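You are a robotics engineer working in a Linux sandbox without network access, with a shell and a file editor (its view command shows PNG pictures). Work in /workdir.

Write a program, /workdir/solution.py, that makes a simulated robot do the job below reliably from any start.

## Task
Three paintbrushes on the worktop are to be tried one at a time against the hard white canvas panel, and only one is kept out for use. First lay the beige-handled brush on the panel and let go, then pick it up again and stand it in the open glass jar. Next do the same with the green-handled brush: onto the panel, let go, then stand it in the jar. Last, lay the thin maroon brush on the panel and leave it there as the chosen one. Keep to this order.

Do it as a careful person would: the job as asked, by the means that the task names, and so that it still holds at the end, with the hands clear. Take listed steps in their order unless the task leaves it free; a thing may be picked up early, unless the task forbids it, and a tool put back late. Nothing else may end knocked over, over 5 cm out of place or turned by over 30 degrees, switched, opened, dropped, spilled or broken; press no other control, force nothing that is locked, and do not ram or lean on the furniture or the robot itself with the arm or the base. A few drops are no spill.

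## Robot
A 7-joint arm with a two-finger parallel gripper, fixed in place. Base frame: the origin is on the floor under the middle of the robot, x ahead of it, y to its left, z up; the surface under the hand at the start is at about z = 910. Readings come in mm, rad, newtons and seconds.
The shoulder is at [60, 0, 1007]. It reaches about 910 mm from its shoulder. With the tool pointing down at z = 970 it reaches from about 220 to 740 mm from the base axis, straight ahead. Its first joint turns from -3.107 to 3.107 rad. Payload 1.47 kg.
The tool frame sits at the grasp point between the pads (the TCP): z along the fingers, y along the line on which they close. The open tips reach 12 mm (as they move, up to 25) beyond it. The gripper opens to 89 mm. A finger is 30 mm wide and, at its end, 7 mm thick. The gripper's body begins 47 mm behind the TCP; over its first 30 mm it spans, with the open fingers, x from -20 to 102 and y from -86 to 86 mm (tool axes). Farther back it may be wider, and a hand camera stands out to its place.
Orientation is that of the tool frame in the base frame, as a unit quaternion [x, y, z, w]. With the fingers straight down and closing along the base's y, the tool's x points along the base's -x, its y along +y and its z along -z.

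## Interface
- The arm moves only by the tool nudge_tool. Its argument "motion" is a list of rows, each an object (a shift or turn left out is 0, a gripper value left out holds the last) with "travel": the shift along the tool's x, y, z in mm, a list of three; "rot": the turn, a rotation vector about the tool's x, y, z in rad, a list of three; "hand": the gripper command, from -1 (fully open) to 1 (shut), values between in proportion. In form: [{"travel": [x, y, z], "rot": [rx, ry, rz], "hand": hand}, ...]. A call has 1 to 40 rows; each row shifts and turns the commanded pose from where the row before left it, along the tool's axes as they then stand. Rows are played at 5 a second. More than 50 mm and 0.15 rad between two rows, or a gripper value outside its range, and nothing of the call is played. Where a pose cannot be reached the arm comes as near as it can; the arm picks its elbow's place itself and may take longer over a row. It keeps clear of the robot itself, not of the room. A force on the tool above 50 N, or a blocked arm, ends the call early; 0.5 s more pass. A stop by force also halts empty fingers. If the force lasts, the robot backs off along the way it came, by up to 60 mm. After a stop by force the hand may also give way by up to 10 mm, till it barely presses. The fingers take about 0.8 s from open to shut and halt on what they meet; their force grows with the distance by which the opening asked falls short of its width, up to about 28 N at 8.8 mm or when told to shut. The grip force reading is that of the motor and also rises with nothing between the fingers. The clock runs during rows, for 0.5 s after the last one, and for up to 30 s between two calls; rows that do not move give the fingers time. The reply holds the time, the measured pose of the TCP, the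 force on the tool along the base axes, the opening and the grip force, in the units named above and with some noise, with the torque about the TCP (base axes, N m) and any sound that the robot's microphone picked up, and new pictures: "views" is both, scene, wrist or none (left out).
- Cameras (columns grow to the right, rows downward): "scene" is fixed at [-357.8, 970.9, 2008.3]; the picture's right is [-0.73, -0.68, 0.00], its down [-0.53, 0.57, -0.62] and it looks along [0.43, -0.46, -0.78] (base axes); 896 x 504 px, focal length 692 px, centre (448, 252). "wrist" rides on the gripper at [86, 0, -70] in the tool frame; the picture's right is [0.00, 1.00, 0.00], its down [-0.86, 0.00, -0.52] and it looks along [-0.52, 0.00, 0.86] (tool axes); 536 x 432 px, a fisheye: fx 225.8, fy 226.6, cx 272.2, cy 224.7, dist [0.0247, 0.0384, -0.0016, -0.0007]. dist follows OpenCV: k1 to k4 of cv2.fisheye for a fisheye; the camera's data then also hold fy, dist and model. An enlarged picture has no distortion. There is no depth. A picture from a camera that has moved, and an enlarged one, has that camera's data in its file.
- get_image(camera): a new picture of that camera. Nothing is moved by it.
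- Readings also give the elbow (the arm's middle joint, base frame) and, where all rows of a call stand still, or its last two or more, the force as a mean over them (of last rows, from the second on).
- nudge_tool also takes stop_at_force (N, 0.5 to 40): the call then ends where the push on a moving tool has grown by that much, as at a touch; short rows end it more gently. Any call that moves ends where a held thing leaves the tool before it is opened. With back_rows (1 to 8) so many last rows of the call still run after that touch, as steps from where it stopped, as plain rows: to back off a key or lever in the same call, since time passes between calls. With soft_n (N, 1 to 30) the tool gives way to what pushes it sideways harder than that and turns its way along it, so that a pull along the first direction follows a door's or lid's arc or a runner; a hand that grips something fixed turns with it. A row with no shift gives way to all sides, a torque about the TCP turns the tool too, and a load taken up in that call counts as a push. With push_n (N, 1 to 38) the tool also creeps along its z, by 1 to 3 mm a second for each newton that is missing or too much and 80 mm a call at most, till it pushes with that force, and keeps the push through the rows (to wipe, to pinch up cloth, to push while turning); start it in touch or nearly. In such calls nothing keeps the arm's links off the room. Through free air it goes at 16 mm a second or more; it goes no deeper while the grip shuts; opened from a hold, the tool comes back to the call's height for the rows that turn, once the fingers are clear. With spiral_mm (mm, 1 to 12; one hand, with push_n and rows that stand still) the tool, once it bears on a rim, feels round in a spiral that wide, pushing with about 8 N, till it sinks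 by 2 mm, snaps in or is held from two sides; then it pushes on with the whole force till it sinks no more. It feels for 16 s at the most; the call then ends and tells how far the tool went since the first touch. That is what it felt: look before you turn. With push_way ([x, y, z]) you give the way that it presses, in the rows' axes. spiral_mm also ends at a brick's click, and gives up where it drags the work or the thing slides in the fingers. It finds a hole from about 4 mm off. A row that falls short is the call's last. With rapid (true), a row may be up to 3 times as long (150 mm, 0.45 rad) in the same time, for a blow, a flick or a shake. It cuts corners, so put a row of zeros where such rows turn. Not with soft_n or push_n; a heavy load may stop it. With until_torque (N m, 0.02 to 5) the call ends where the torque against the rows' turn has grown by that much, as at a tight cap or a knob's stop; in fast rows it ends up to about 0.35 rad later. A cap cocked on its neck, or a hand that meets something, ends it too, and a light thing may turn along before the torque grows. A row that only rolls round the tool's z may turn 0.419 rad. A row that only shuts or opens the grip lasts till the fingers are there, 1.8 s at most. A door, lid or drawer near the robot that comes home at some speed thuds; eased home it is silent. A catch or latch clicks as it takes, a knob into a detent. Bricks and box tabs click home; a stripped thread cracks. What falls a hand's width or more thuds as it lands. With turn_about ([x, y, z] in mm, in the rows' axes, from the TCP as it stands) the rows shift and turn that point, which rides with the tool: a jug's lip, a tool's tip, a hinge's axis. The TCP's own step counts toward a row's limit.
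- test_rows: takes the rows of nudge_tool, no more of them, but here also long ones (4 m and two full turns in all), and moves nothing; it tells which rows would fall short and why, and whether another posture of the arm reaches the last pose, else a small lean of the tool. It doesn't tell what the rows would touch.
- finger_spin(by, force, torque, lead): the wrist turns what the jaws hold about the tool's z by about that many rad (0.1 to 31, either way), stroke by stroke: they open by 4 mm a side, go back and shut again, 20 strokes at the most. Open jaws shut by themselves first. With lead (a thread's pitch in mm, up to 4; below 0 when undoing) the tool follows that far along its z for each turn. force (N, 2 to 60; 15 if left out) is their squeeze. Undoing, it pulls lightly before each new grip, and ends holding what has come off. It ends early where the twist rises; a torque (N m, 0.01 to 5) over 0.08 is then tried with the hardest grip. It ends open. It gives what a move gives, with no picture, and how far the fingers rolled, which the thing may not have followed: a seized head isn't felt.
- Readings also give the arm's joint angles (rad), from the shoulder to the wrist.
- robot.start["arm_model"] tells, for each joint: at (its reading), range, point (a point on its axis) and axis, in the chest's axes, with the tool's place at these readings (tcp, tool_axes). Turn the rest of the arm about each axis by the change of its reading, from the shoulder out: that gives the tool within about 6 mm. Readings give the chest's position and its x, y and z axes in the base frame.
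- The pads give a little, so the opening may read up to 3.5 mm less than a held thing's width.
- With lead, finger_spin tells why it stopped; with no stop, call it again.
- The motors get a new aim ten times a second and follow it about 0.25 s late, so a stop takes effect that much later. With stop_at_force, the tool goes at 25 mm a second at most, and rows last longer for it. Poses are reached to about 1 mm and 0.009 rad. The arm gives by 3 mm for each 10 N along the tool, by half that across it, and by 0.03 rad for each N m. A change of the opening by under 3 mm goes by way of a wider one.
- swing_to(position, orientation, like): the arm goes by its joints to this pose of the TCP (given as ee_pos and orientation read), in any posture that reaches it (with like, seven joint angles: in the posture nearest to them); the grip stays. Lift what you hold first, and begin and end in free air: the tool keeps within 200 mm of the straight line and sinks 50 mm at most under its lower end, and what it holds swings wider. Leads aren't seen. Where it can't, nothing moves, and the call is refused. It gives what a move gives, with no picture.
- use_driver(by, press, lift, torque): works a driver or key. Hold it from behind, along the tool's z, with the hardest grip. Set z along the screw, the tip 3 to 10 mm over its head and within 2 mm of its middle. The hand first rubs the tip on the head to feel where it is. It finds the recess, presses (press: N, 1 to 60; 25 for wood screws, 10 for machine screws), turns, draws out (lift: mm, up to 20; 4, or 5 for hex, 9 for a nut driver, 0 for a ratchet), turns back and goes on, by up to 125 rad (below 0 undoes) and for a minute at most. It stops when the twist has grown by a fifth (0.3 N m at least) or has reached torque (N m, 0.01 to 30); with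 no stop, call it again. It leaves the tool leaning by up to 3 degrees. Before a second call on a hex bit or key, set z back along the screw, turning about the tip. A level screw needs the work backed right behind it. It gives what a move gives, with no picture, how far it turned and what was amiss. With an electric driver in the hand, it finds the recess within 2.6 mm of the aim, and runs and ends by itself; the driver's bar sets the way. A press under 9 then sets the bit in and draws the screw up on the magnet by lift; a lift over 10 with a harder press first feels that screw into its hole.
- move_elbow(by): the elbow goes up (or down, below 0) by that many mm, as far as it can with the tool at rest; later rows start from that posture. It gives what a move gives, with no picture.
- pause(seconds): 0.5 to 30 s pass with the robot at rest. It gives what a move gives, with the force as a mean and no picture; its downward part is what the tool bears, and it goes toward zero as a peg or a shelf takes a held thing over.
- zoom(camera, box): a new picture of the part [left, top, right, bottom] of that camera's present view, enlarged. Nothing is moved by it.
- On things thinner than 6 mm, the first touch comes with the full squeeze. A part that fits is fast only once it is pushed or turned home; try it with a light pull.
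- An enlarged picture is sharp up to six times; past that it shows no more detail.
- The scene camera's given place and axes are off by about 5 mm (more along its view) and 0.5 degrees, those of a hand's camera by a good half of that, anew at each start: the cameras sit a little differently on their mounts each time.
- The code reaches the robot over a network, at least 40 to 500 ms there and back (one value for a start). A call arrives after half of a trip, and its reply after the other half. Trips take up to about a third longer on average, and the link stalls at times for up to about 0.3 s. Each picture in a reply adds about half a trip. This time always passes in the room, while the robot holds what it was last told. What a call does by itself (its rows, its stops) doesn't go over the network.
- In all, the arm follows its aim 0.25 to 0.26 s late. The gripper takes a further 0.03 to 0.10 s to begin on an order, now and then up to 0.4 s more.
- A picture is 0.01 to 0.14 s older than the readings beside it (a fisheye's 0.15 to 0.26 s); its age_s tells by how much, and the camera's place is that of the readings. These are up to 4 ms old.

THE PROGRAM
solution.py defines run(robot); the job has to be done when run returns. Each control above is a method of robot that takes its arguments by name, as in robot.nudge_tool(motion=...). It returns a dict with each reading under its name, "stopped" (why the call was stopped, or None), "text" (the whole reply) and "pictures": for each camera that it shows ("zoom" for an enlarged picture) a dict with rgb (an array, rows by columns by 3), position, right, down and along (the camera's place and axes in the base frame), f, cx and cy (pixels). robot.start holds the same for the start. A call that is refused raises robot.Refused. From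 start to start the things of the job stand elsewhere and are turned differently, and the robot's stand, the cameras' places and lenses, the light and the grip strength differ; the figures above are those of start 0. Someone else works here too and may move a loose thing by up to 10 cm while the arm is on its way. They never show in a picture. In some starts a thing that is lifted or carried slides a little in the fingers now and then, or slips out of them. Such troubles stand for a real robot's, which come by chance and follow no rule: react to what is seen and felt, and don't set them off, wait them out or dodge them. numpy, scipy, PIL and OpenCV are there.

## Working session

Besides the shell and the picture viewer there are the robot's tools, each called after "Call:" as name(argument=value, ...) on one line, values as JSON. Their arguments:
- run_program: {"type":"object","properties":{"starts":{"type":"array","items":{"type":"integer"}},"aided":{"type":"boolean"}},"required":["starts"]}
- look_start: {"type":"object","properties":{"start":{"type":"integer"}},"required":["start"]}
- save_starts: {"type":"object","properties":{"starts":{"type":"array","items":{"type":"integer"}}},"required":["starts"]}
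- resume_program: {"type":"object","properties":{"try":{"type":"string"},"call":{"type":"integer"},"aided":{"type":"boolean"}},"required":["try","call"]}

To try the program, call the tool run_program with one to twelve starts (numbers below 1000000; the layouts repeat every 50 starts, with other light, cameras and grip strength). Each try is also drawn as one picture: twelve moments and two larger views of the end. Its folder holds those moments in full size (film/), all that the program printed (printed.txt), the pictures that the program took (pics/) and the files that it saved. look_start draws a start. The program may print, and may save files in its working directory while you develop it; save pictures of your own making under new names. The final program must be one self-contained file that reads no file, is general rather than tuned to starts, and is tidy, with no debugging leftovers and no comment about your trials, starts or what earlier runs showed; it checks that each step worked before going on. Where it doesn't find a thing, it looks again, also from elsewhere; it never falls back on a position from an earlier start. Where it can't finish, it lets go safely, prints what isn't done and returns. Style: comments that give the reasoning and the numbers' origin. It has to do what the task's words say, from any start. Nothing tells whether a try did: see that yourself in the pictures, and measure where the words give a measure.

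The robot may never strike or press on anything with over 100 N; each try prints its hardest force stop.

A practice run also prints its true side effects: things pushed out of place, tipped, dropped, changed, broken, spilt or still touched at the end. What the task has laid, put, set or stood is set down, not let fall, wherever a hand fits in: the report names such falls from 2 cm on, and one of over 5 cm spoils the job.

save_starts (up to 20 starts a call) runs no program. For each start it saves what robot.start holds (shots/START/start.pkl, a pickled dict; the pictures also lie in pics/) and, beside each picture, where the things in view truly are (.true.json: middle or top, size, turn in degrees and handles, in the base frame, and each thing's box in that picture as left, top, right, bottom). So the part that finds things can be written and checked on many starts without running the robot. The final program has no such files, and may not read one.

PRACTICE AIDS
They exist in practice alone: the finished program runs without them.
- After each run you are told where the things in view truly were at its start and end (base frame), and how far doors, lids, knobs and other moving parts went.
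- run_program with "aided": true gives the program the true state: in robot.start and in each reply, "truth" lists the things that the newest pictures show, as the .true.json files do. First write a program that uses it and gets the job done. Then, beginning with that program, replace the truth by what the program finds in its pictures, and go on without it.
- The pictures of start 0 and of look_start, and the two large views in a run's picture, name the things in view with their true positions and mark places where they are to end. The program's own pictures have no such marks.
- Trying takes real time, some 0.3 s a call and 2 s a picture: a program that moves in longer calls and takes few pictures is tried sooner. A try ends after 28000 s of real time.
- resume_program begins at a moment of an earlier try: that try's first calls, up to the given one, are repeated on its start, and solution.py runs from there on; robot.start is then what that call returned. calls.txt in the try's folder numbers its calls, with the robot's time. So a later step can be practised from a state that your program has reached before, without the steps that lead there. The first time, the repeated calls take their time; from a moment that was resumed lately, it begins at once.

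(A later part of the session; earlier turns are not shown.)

Call:
run_program(starts=[20,21,22,23,24,25,26,27,28,29])

```text
start 20: the program ran to its end; ended at 360 s after 275 calls; force stops 0; side effects: none; picture: runs/018_start20/film.png
truly, at the start (base frame, mm): flat paintbrush middle [120.0, 502.0, 917.0], turned 135.0 degrees; small canvas panel middle [317.0, 277.0, 912.0], turned 16.0 degrees; brush jar top [274.0, 587.0, 914.0], turned 22.0 degrees; flat paintbrush middle [184.0, 566.0, 917.0], turned 135.0 degrees; short maroon paintbrush middle [480.0, 403.0, 914.0], turned -172.0 degrees; rubber stamp middle [462.0, 144.0, 949.0], turned -45.0 degrees; ink pad middle [550.0, 239.0, 918.0], turned -45.0 degrees; green paint pump head middle [673.0, 411.0, 1095.0], slid to -0.0 (shut 0.0, open 20.0); top sink unit drawer middle [395.0, 418.0, 787.0], slid to 0.0 (shut 0.0, open 475.0); green paint pump middle [688.0, 426.0, 988.0], turned -45.0 degrees
truly, at the end (base frame, mm): flat paintbrush middle [267.0, 608.0, 1023.0], turned 103.0 degrees; small canvas panel middle [315.0, 275.0, 912.0], turned 16.0 degrees; flat paintbrush middle [281.0, 608.0, 1024.0], turned 94.0 degrees; short maroon paintbrush middle [317.0, 272.0, 918.0], turned 141.0 degrees; glass jar middle [274.0, 587.0, 961.0], turned 22.0 degrees; water mister trigger middle [423.0, 706.0, 1090.0], turned to -0.0 degrees (shut 0.0, open 20.0); water mister middle [405.0, 681.0, 1022.0], turned -125.0 degrees; rubber stamp middle [462.0, 144.0, 949.0], turned -45.0 degrees; ink pad middle [550.0, 239.0, 918.0], turned -45.0 degrees; top sink unit drawer middle [395.0, 418.0, 787.0], slid to 0.0 (shut 0.0, open 475.0); mixing cup middle [525.0, 589.0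, 936.0], turned 135.0 degrees; green paint pump head middle [673.0, 411.0, 1095.0], slid to -0.0 (shut 0.0, open 20.0)
truly, parts that move: green paint pump head slides from 0 (shut) to 20 (open) mm: -0 at the start, -0 to -0 on the way, -0 at the end; top sink unit drawer slides from 0 (shut) to 475 (open) mm: 0 at the start, 0 to 0 on the way, 0 at the end; water mister trigger turns from 0 (shut) to 20 (open) degrees: -0 at the start, -0 to -0 on the way, -0 at the end; second sink unit drawer slides from 0 (shut) to 475 (open) mm: 0 at the start, 0 to 0 on the way, 0 at the end
Done: two brushes stand in the jar, the maroon one lies on the panel.

start 21: the program ran to its end; ended at 372 s after 273 calls; force stops 0; side effects: none; picture: runs/018_start21/film.png
truly, at the start (base frame, mm): flat paintbrush middle [198.0, 431.0, 917.0], turned 128.0 degrees; small canvas panel middle [374.0, 226.0, 912.0], turned -140.0 degrees; brush jar top [240.0, 719.0, 914.0], turned -24.0 degrees; flat paintbrush middle [194.0, 569.0, 917.0], turned 137.0 degrees; short maroon paintbrush middle [395.0, 438.0, 914.0], turned 177.0 degrees; glass jar middle [240.0, 719.0, 961.0], turned -24.0 degrees
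truly, at the end (base frame, mm): flat paintbrush middle [226.0, 737.0, 1023.0], turned 125.0 degrees; small canvas panel middle [382.0, 226.0, 912.0], turned -140.0 degrees; brush jar top [240.0, 719.0, 914.0], turned -24.0 degrees; flat paintbrush middle [256.0, 705.0, 1025.0], turned -65.0 degrees; short maroon paintbrush middle [380.0, 226.0, 918.0], turned 166.0 degrees; water mister trigger middle [458.0, 671.0, 1090.0], turned to -0.0 degrees (shut 0.0, open 20.0); water mister middle [441.0, 646.0, 1022.0], turned -125.0 degrees; glass jar middle [240.0, 719.0, 961.0], turned -24.0 degrees; mixing cup middle [510.0, 548.0, 936.0], turned 135.0 degrees; green paint pump head middle [658.0, 370.0, 1095.0], slid to -0.0 (shut 0.0, open 20.0)
truly, parts that move: water mister trigger turns from 0 (shut) to 20 (open) degrees: -0 at the start, -0 to -0 on the way, -0 at the end; tap spout turns from 0 (shut) to 60 (open) degrees: 0 at the start, 0 to 0 on the way, 0 at the end; green paint pump head slides from 0 (shut) to 20 (open) mm: -0 at the start, -0 to -0 on the way, -0 at the end; tap lever turns from 0 (shut) to 40 (open) degrees: -0 at the start, -0 to -0 on the way, -0 at the end
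Done: two brushes stand in the jar, the maroon one lies on the panel.

start 22: the program ran to its end; ended at 367 s after 276 calls; force stops 0; side effects: none; picture: runs/018_start22/film.png
truly, at the start (base frame, mm): flat paintbrush middle [28.0, 467.0, 917.0], turned 135.0 degrees; small canvas panel middle [269.0, 240.0, 912.0], turned -95.0 degrees; brush jar top [80.0, 657.0, 914.0], turned 55.0 degrees; flat paintbrush middle [92.0, 530.0, 917.0], turned 135.0 degrees; short maroon paintbrush middle [357.0, 403.0, 914.0], turned 150.0 degrees; glass jar middle [80.0, 657.0, 961.0], turned 55.0 degrees; water mister middle [370.0, 646.0, 1022.0], turned -125.0 degrees; water mister trigger middle [387.0, 671.0, 1090.0], turned to -0.0 degrees (shut 0.0, open 20.0)
truly, at the end (base frame, mm): flat paintbrush middle [100.0, 666.0, 1023.0], turned 32.0 degrees; small canvas panel middle [270.0, 240.0, 912.0], turned -95.0 degrees; brush jar top [80.0, 657.0, 914.0], turned 55.0 degrees; flat paintbrush middle [68.0, 638.0, 1025.0], turned -101.0 degrees; short maroon paintbrush middle [273.0, 240.0, 918.0], turned 139.0 degrees; glass jar middle [80.0, 657.0, 961.0], turned 55.0 degrees; water mister trigger middle [387.0, 671.0, 1090.0], turned to -0.0 degrees (shut 0.0, open 20.0); water mister middle [370.0, 646.0, 1022.0], turned -125.0 degrees; mixing cup middle [433.0, 554.0, 936.0], turned 135.0 degrees
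truly, parts that move: water mister trigger turns from 0 (shut) to 20 (open) degrees: -0 at the start, -0 to -0 on the way, -0 at the end; green paint pump head slides from 0 (shut) to 20 (open) mm: -0 at the start, -0 to -0 on the way, -0 at the end; tap spout turns from 0 (shut) to 60 (open) degrees: 0 at the start, 0 to 0 on the way, 0 at the end; tap lever turns from 0 (shut) to 40 (open) degrees: -0 at the start, -0 to -0 on the way, -0 at the end
Done: two brushes stand in the jar, the maroon one lies on the panel.

start 23: the program ran to its end; ended at 504 s after 279 calls; force stops 0; side effects: none; picture: runs/018_start23/film.png
truly, at the start (base frame, mm): flat paintbrush middle [76.0, 585.0, 917.0], turned 145.0 degrees; small canvas panel middle [348.0, 314.0, 912.0], turned 162.0 degrees; brush jar top [310.0, 514.0, 914.0], turned 140.0 degrees; flat paintbrush middle [195.0, 662.0, 917.0], turned 126.0 degrees; short maroon paintbrush middle [486.0, 515.0, 914.0], turned 101.0 degrees
truly, at the end (base frame, mm): flat paintbrush middle [314.0, 536.0, 1023.0], turned 81.0 degrees; small canvas panel middle [344.0, 313.0, 912.0], turned 162.0 degrees; flat paintbrush middle [302.0, 534.0, 1025.0], turned 85.0 degrees; short maroon paintbrush middle [346.0, 311.0, 918.0], turned 107.0 degrees; glass jar middle [310.0, 514.0, 961.0], turned 140.0 degrees; rubber stamp middle [497.0, 179.0, 949.0], turned -45.0 degrees; ink pad middle [585.0, 274.0, 918.0], turned -45.0 degrees; water mister middle [441.0, 716.0, 1022.0], turned -125.0 degrees; water mister trigger middle [458.0, 741.0, 1090.0], turned to -0.0 degrees (shut 0.0, open 20.0)
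truly, parts that move: water mister trigger turns from 0 (shut) to 20 (open) degrees: -0 at the start, -0 to -0 on the way, -0 at the end; green paint pump head slides from 0 (shut) to 20 (open) mm: -0 at the start, -0 to -0 on the way, -0 at the end
Done: two brushes stand in the jar, the maroon one lies on the panel.

start 24: the program ran to its end; ended at 357 s after 273 calls; force stops 0; side effects: none; picture: runs/018_start24/film.png
truly, at the start (base frame, mm): flat paintbrush middle [98.0, 417.0, 917.0], turned 127.0 degrees; small canvas panel middle [297.0, 283.0, 912.0], turned -135.0 degrees; flat paintbrush middle [74.0, 558.0, 917.0], turned 137.0 degrees; short maroon paintbrush middle [315.0, 466.0, 914.0], turned 151.0 degrees; green paint pump head middle [627.0, 365.0, 1095.0], slid to -0.0 (shut 0.0, open 20.0); rubber stamp middle [462.0, 144.0, 949.0], turned -45.0 degrees; ink pad middle [550.0, 239.0, 918.0], turned -45.0 degrees; green paint pump middle [642.0, 380.0, 988.0], turned -45.0 degrees; mixing cup middle [479.0, 543.0, 936.0], turned 135.0 degrees; mixing cup middle [590.0, 506.0, 936.0], turned 135.0 degrees; top sink unit drawer middle [395.0, 418.0, 787.0], slid to 0.0 (shut 0.0, open 475.0); water mister middle [405.0, 681.0, 1022.0], turned -125.0 degrees; water mister trigger middle [423.0, 706.0, 1090.0], turned to -0.0 degrees (shut 0.0, open 20.0)
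truly, at the end (base frame, mm): flat paintbrush middle [202.0, 857.0, 1023.0], turned 129.0 degrees; small canvas panel middle [300.0, 284.0, 912.0], turned -132.0 degrees; brush jar top [217.0, 841.0, 914.0], turned -49.0 degrees; flat paintbrush middle [234.0, 827.0, 1024.0], turned -62.0 degrees; short maroon paintbrush middle [300.0, 283.0, 918.0], turned 102.0 degrees; water mister trigger middle [423.0, 706.0, 1090.0], turned to -0.0 degrees (shut 0.0, open 20.0); water mister middle [405.0, 681.0, 1022.0], turned -125.0 degrees; mixing cup middle [479.0, 543.0, 936.0], turned 135.0 degrees
truly, parts that move: green paint pump head slides from 0 (shut) to 20 (open) mm: -0 at the start, -0 to -0 on the way, -0 at the end; top sink unit drawer slides from 0 (shut) to 475 (open) mm: 0 at the start, 0 to 0 on the way, 0 at the end; water mister trigger turns from 0 (shut) to 20 (open) degrees: -0 at the start, -0 to -0 on the way, -0 at the end; second sink unit drawer slides from 0 (shut) to 475 (open) mm: 0 at the start, 0 to 0 on the way, 0 at the end; tap spout turns from 0 (shut) to 60 (open) degrees: 0 at the start, 0 to 0 on the way, 0 at the end; tap lever turns from 0 (shut) to 40 (open) degrees: -0 at the start, -0 to -0 on the way, -0 at the end
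Done: two brushes stand in the jar, the maroon one lies on the panel.

start 25: the program ran to its end; ended at 379 s after 273 calls; force stops 0; side effects: none; picture: runs/018_start25/film.png
truly, at the start (base frame, mm): flat paintbrush middle [128.0, 503.0, 917.0], turned 164.0 degrees; small canvas panel middle [327.0, 327.0, 912.0], turned 52.0 degrees; brush jar top [307.0, 617.0, 914.0], turned -167.0 degrees; flat paintbrush middle [206.0, 558.0, 917.0], turned 135.0 degrees; short maroon paintbrush middle [538.0, 379.0, 914.0], turned 80.0 degrees; rubber stamp middle [532.0, 144.0, 949.0], turned -45.0 degrees; ink pad middle [621.0, 239.0, 918.0], turned -45.0 degrees; green paint pump head middle [695.0, 404.0, 1095.0], slid to -0.0 (shut 0.0, open 20.0)
truly, at the end (base frame, mm): flat paintbrush middle [304.0, 638.0, 1023.0], turned 103.0 degrees; small canvas panel middle [333.0, 331.0, 912.0], turned 52.0 degrees; flat paintbrush middle [292.0, 633.0, 1025.0], turned 111.0 degrees; short maroon paintbrush middle [332.0, 324.0, 918.0], turned 106.0 degrees; glass jar middle [307.0, 617.0, 961.0], turned -167.0 degrees; water mister trigger middle [493.0, 706.0, 1090.0], turned to -0.0 degrees (shut 0.0, open 20.0); water mister middle [476.0, 681.0, 1022.0], turned -125.0 degrees; mixing cup middle [547.0, 581.0, 936.0], turned 135.0 degrees; green paint pump head middle [695.0, 404.0, 1095.0], slid to -0.0 (shut 0.0, open 20.0)
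truly, parts that move: green paint pump head slides from 0 (shut) to 20 (open) mm: -0 at the start, -0 to -0 on the way, -0 at the end; water mister trigger turns from 0 (shut) to 20 (open) degrees: -0 at the start, -0 to -0 on the way, -0 at the end
Done: two brushes stand in the jar, the maroon one lies on the panel.

start 26: the program ran to its end; ended at 413 s after 273 calls; force stops 0; side effects: none; picture: runs/018_start26/film.png
truly, at the start (base frame, mm): flat paintbrush middle [367.0, 426.0, 917.0], turned 110.0 degrees; small canvas panel middle [409.0, 62.0, 912.0], turned 180.0 degrees; brush jar top [566.0, 439.0, 914.0], turned 6.0 degrees; flat paintbrush middle [461.0, 320.0, 917.0], turned 90.0 degrees; short maroon paintbrush middle [512.0, 53.0, 914.0], turned 84.0 degrees; glass jar middle [566.0, 439.0, 961.0], turned 6.0 degrees
truly, at the end (base frame, mm): flat paintbrush middle [566.0, 461.0, 1023.0], turned 93.0 degrees; small canvas panel middle [409.0, 63.0, 912.0], turned 179.0 degrees; flat paintbrush middle [554.0, 458.0, 1025.0], turned 98.0 degrees; short maroon paintbrush middle [409.0, 65.0, 918.0], turned 55.0 degrees; glass jar middle [566.0, 439.0, 961.0], turned 6.0 degrees; water mister trigger middle [798.0, 251.0, 1090.0], turned to -0.0 degrees (shut 0.0, open 20.0); water mister middle [768.0, 245.0, 1022.0], turned -170.0 degrees; mixing cup middle [719.0, 95.0, 936.0], turned 90.0 degrees
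truly, parts that move: water mister trigger turns from 0 (shut) to 20 (open) degrees: -0 at the start, -0 to -0 on the way, -0 at the end; green paint pump head slides from 0 (shut) to 20 (open) mm: -0 at the start, -0 to -0 on the way, -0 at the end; top sink unit drawer slides from 0 (shut) to 475 (open) mm: 0 at the start, 0 to 0 on the way, 0 at the end; tap spout turns from 0 (shut) to 60 (open) degrees: 0 at the start, 0 to 0 on the way, 0 at the end; tap lever turns from 0 (shut) to 40 (open) degrees: -0 at the start, -0 to -0 on the way, -0 at the end
Done: two brushes stand in the jar, the maroon one lies on the panel.

start 27: the program ran to its end; ended at 405 s after 278 calls; force stops 0; side effects: none; picture: runs/018_start27/film.png
truly, at the start (base frame, mm): flat paintbrush middle [260.0, 247.0, 917.0], turned 156.0 degrees; small canvas panel middle [458.0, 45.0, 912.0], turned -145.0 degrees; brush jar top [573.0, 630.0, 914.0], turned -168.0 degrees; flat paintbrush middle [358.0, 387.0, 917.0], turned 135.0 degrees; short maroon paintbrush middle [582.0, 291.0, 914.0], turned -115.0 degrees; water mister trigger middle [564.0, 494.0, 1090.0], turned to -0.0 degrees (shut 0.0, open 20.0); water mister middle [547.0, 469.0, 1022.0], turned -125.0 degrees; lid middle [460.0, 601.0, 917.0], turned 135.0 degrees; glass jar middle [573.0, 630.0, 961.0], turned -168.0 degrees; tap spout middle [180.0, 880.0, 1182.0], turned to 0.0 degrees (shut 0.0, open 60.0)
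truly, at the end (base frame, mm): flat paintbrush middle [593.0, 620.0, 1023.0], turned -18.0 degrees; small canvas panel middle [455.0, 45.0, 912.0], turned -146.0 degrees; brush jar top [573.0, 630.0, 914.0], turned -168.0 degrees; flat paintbrush middle [552.0, 634.0, 1024.0], turned -171.0 degrees; short maroon paintbrush middle [454.0, 43.0, 918.0], turned -90.0 degrees; water mister trigger middle [564.0, 494.0, 1090.0], turned to -0.0 degrees (shut 0.0, open 20.0); water mister middle [547.0, 469.0, 1022.0], turned -125.0 degrees; rubber stamp middle [603.0, -69.0, 949.0], turned -45.0 degrees
truly, parts that move: water mister trigger turns from 0 (shut) to 20 (open) degrees: -0 at the start, -0 to -0 on the way, -0 at the end; tap spout turns from 0 (shut) to 60 (open) degrees: 0 at the start, 0 to 0 on the way, 0 at the end; tap lever turns from 0 (shut) to 40 (open) degrees: -0 at the start, -0 to -0 on the way, -0 at the end; green paint pump head slides from 0 (shut) to 20 (open) mm: -0 at the start, -0 to -0 on the way, -0 at the end
Done: two brushes stand in the jar, the maroon one lies on the panel.

start 28: the program ran to its end; ended at 401 s after 274 calls; force stops 0; side effects: none; picture: runs/018_start28/film.png
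truly, at the start (base frame, mm): flat paintbrush middle [357.0, 363.0, 917.0], turned 77.0 degrees; small canvas panel middle [474.0, 80.0, 912.0], turned 0.0 degrees; brush jar top [636.0, 215.0, 914.0], turned 173.0 degrees; flat paintbrush middle [543.0, 320.0, 917.0], turned 90.0 degrees; short maroon paintbrush middle [650.0, 72.0, 914.0], turned -147.0 degrees; rubber stamp middle [428.0, -175.0, 949.0], turned -90.0 degrees; ink pad middle [558.0, -170.0, 918.0], turned -90.0 degrees; green paint pump head middle [780.0, -135.0, 1095.0], slid to -0.0 (shut 0.0, open 20.0); green paint pump middle [801.0, -135.0, 988.0], turned -90.0 degrees; glass jar middle [636.0, 215.0, 961.0], turned 173.0 degrees
truly, at the end (base frame, mm): flat paintbrush middle [650.0, 232.0, 1023.0], turned 56.0 degrees; small canvas panel middle [475.0, 80.0, 912.0], turned 0.0 degrees; flat paintbrush middle [638.0, 237.0, 1024.0], turned 63.0 degrees; short maroon paintbrush middle [475.0, 78.0, 918.0], turned -125.0 degrees; glass jar middle [636.0, 215.0, 961.0], turned 173.0 degrees; water mister trigger middle [798.0, 251.0, 1090.0], turned to -0.0 degrees (shut 0.0, open 20.0); water mister middle [768.0, 245.0, 1022.0], turned -170.0 degrees; rubber stamp middle [428.0, -175.0, 949.0], turned -90.0 degrees; ink pad middle [558.0, -170.0, 918.0], turned -90.0 degrees; top sink unit drawer middle [575.0, 67.0, 787.0], slid to 0.0 (shut 0.0, open 475.0)
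truly, parts that move: green paint pump head slides from 0 (shut) to 20 (open) mm: -0 at the start, -0 to -0 on the way, -0 at the end; water mister trigger turns from 0 (shut) to 20 (open) degrees: -0 at the start, -0 to -0 on the way, -0 at the end; top sink unit drawer slides from 0 (shut) to 475 (open) mm: 0 at the start, 0 to 0 on the way, 0 at the end; second sink unit drawer slides from 0 (shut) to 475 (open) mm: 0 at the start, 0 to 0 on the way, 0 at the end
Done: two brushes stand in the jar, the maroon one lies on the panel.

start 29: the program ran to its end; ended at 437 s after 287 calls; force stops 0; side effects: none; picture: runs/018_start29/film.png
truly, at the start (base frame, mm): flat paintbrush middle [64.0, 365.0, 917.0], turned 136.0 degrees; small canvas panel middle [245.0, 231.0, 912.0], turned -135.0 degrees; brush jar top [81.0, 597.0, 914.0], turned -49.0 degrees; flat paintbrush middle [57.0, 472.0, 917.0], turned 139.0 degrees; short maroon paintbrush middle [384.0, 316.0, 914.0], turned 107.0 degrees; glass jar middle [81.0, 597.0, 961.0], turned -49.0 degrees; water mister trigger middle [387.0, 671.0, 1090.0], turned to -0.0 degrees (shut 0.0, open 20.0); water mister middle [370.0, 646.0, 1022.0], turned -125.0 degrees; mixing cup middle [427.0, 491.0, 936.0], turned 135.0 degrees
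truly, at the end (base frame, mm): flat paintbrush middle [66.0, 614.0, 1023.0], turned 123.0 degrees; small canvas panel middle [245.0, 232.0, 912.0], turned -135.0 degrees; brush jar top [81.0, 597.0, 914.0], turned -48.0 degrees; flat paintbrush middle [80.0, 618.0, 1024.0], turned 114.0 degrees; short maroon paintbrush middle [244.0, 233.0, 918.0], turned 100.0 degrees; glass jar middle [81.0, 597.0, 961.0], turned -48.0 degrees; water mister trigger middle [387.0, 671.0, 1090.0], turned to -0.0 degrees (shut 0.0, open 20.0); water mister middle [370.0, 646.0, 1022.0], turned -125.0 degrees; mixing cup middle [427.0, 491.0, 936.0], turned 135.0 degrees
truly, parts that move: water mister trigger turns from 0 (shut) to 20 (open) degrees: -0 at the start, -0 to -0 on the way, -0 at the end; green paint pump head slides from 0 (shut) to 20 (open) mm: -0 at the start, -0 to -0 on the way, -0 at the end; tap spout turns from 0 (shut) to 60 (open) degrees: 0 at the start, 0 to 0 on the way, 0 at the end
Done: two brushes stand in the jar, the maroon one lies on the panel.
```

```bash
cd /workdir && md5sum solution.py && ls runs/018_start20 runs/018_start20/film && head -30 runs/018_start20/calls.txt | cut -c1-200; python - <<'E'
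from PIL import Image, ImageDraw
W=Image.new('RGB',(640*3,360*4))
for k,s in enumerate(range(20,30)):
    im=Image.open(f'/workdir/runs/018_start{s}/film.png').convert('RGB').crop((0,620,640,980))
    ImageDraw.Draw(im).text((5,5),f'start {s}',fill=(0,255,255))
    W.paste(im,(640*(k%3),360*(k//3)))
W.save('/workdir/dev/ends_018.png')
E
```

```text
f1e65ef1ec51037b18560196c61b19a8  solution.py
runs/018_start20:
calls.txt
film
film.png
pics
printed.txt
solution.py

runs/018_start20/film:
00_0s.png
01_16s.png
02_60s.png
03_83s.png
04_100s.png
05_129s.png
06_155s.png
07_183s.png
08_216s.png
09_268s.png
10_316s.png
11_360s.png
1 4.0 s nudge_tool
2 5.0 s pause
3 7.2 s swing_to
4 9.1 s swing_to
5 10.1 s pause
6 10.2 s get_image
7 10.3 s zoom
8 10.4 s zoom
9 12.6 s swing_to
10 13.6 s pause
11 13.7 s get_image
12 13.8 s zoom
13 14.0 s zoom
14 16.4 s swing_to
15 17.5 s pause
16 17.5 s get_image
17 17.7 s zoom
18 17.8 s zoom
19 20.1 s swing_to
20 21.2 s pause
21 21.2 s get_image
22 21.4 s zoom
23 21.5 s zoom
24 23.5 s swing_to
25 24.6 s pause
26 24.6 s get_image
27 24.8 s zoom
28 25.0 s zoom
29 27.8 s swing_to
30 28.9 s pause
```

View /workdir/dev/ends_018.png

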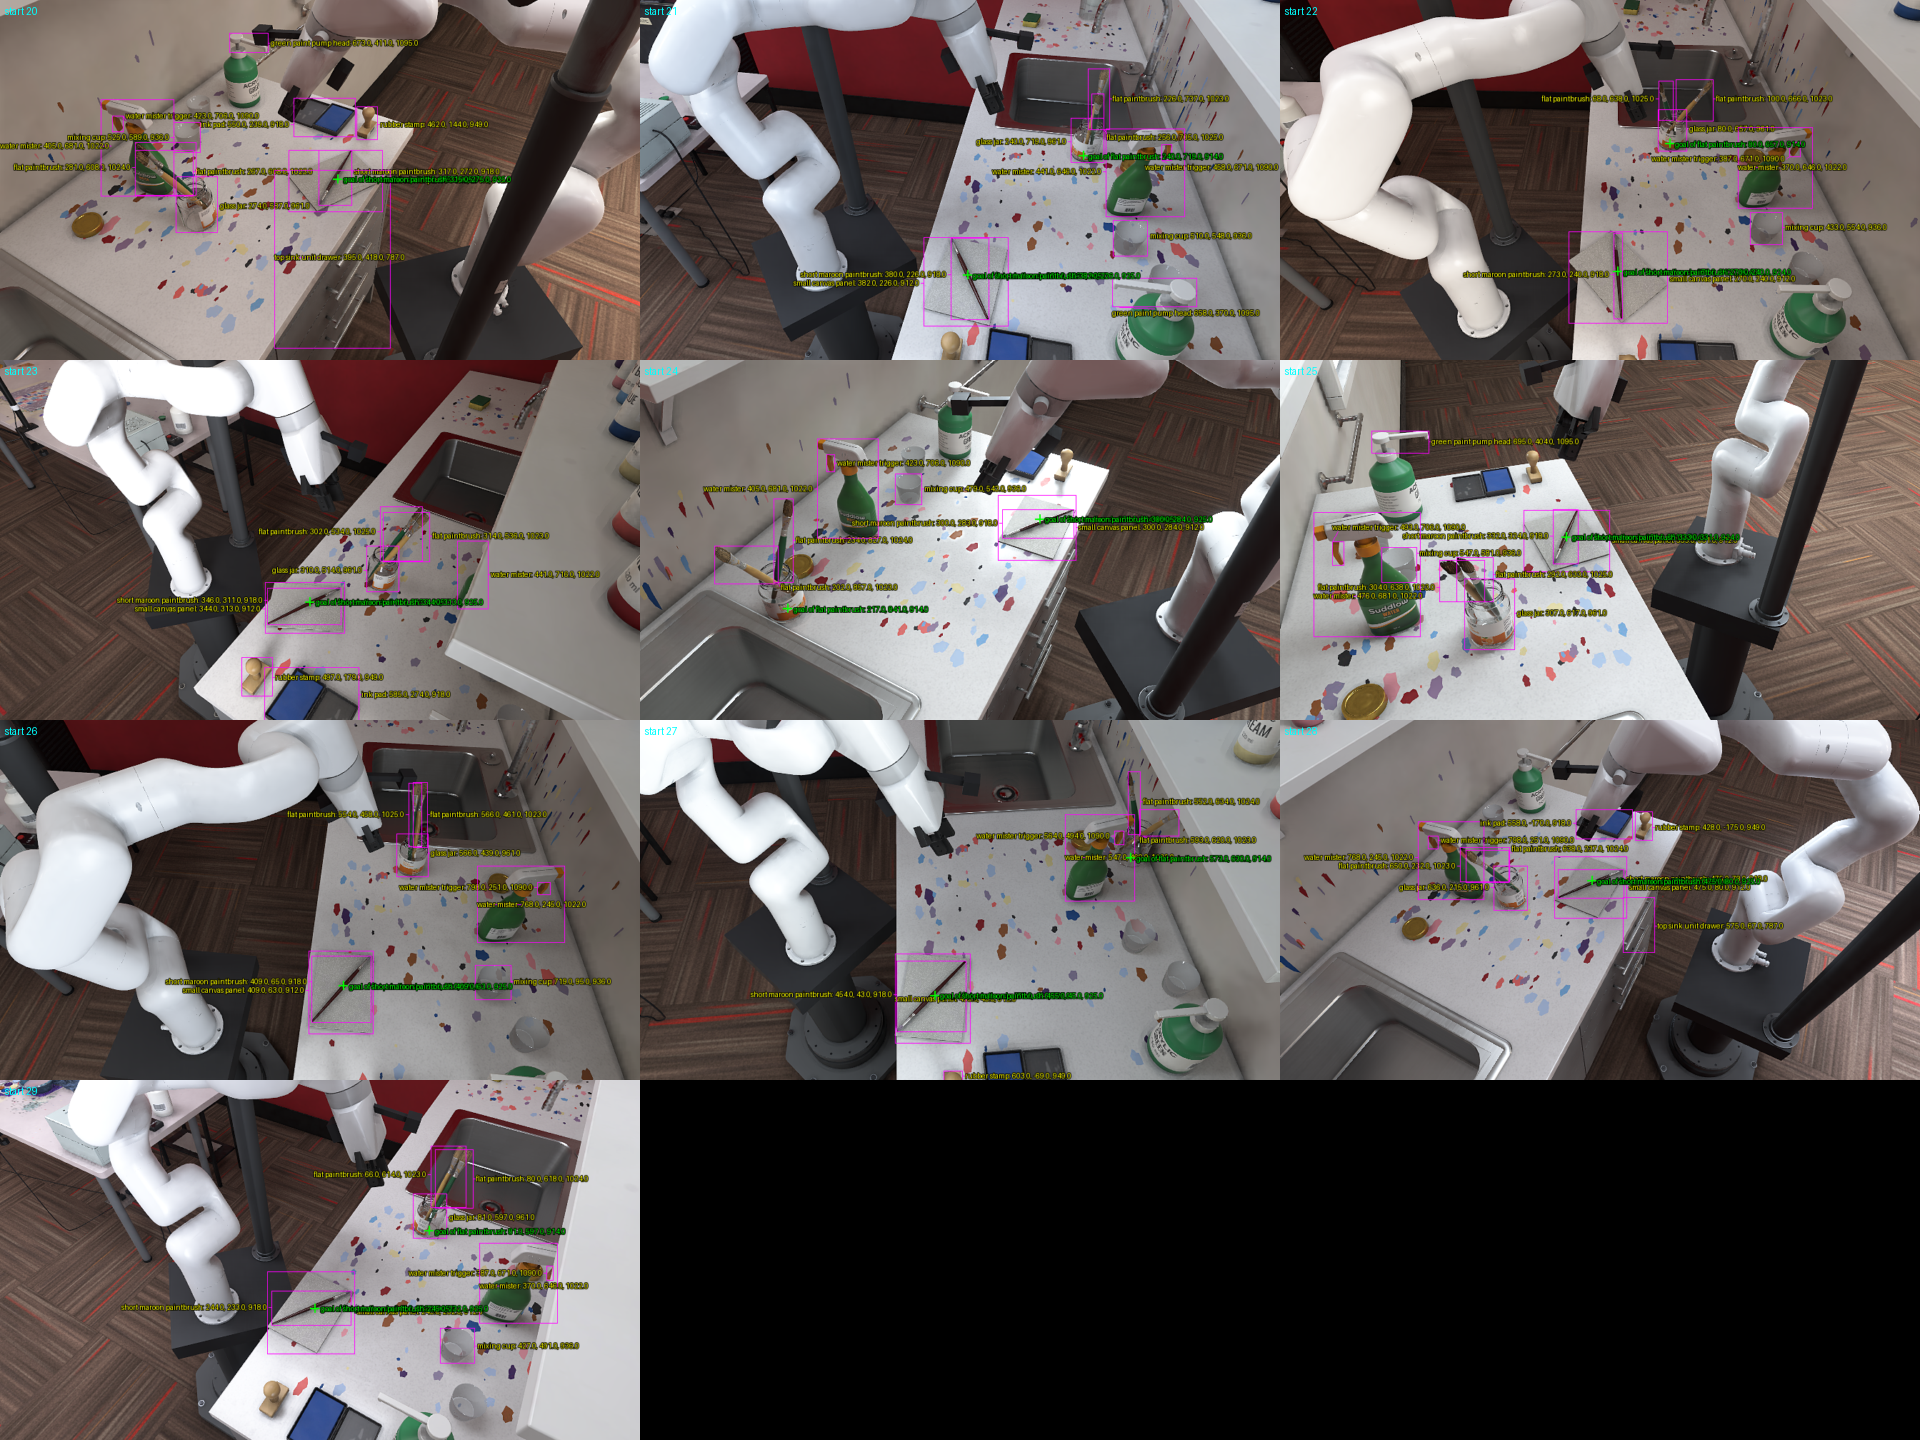

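```bash
cd /workdir && ls runs/018_start20/pics | head -20; ls runs/018_start20/pics | wc -l; for s in 20 21 22 23 24 25 26 27 28 29; do echo -n "$s: "; ls runs/018_start$s/pics/*wrist.png | wc -l; done
```

```text
000_scene.json
000_scene.png
000_wrist.json
000_wrist.png
008_wrist.json
008_wrist.png
009_zoom.json
009_zoom.png
010_zoom.json
010_zoom.png
013_wrist.json
013_wrist.png
014_zoom.json
014_zoom.png
015_zoom.json
015_zoom.png
019_wrist.json
019_wrist.png
020_zoom.json
020_zoom.png
194
20: 41
21: 41
22: 41
23: 41
24: 41
25: 41
26: 41
27: 41
28: 41
29: 41
```

```bash
cd /workdir/dev && cat > lays.py <<'E'
import sys, glob
from PIL import Image, ImageDraw
run, starts = sys.argv[1], sys.argv[2:]
w,h=240,250
W=Image.new('RGB',(w*6,h*((len(starts)+1)//2)))
for k,s in enumerate(starts):
    f=sorted(glob.glob(f'/workdir/runs/{run}_start{s}/pics/*wrist.png'))
    for j,n in enumerate((6,19,32)):
        im=Image.open(f[6+n]).convert('RGB').crop((122,40,422,352)).resize((w,h))
        ImageDraw.Draw(im).text((3,3),f'{s} lay {j+1} ({len(f)})',fill=(0,0,255))
        W.paste(im,(w*(3*(k%2)+j),h*(k//2)))
W.save('m.png')
E
python lays.py 018 20 21 22 23 24 25 26 27 28 29
```

```text
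(no output)
```

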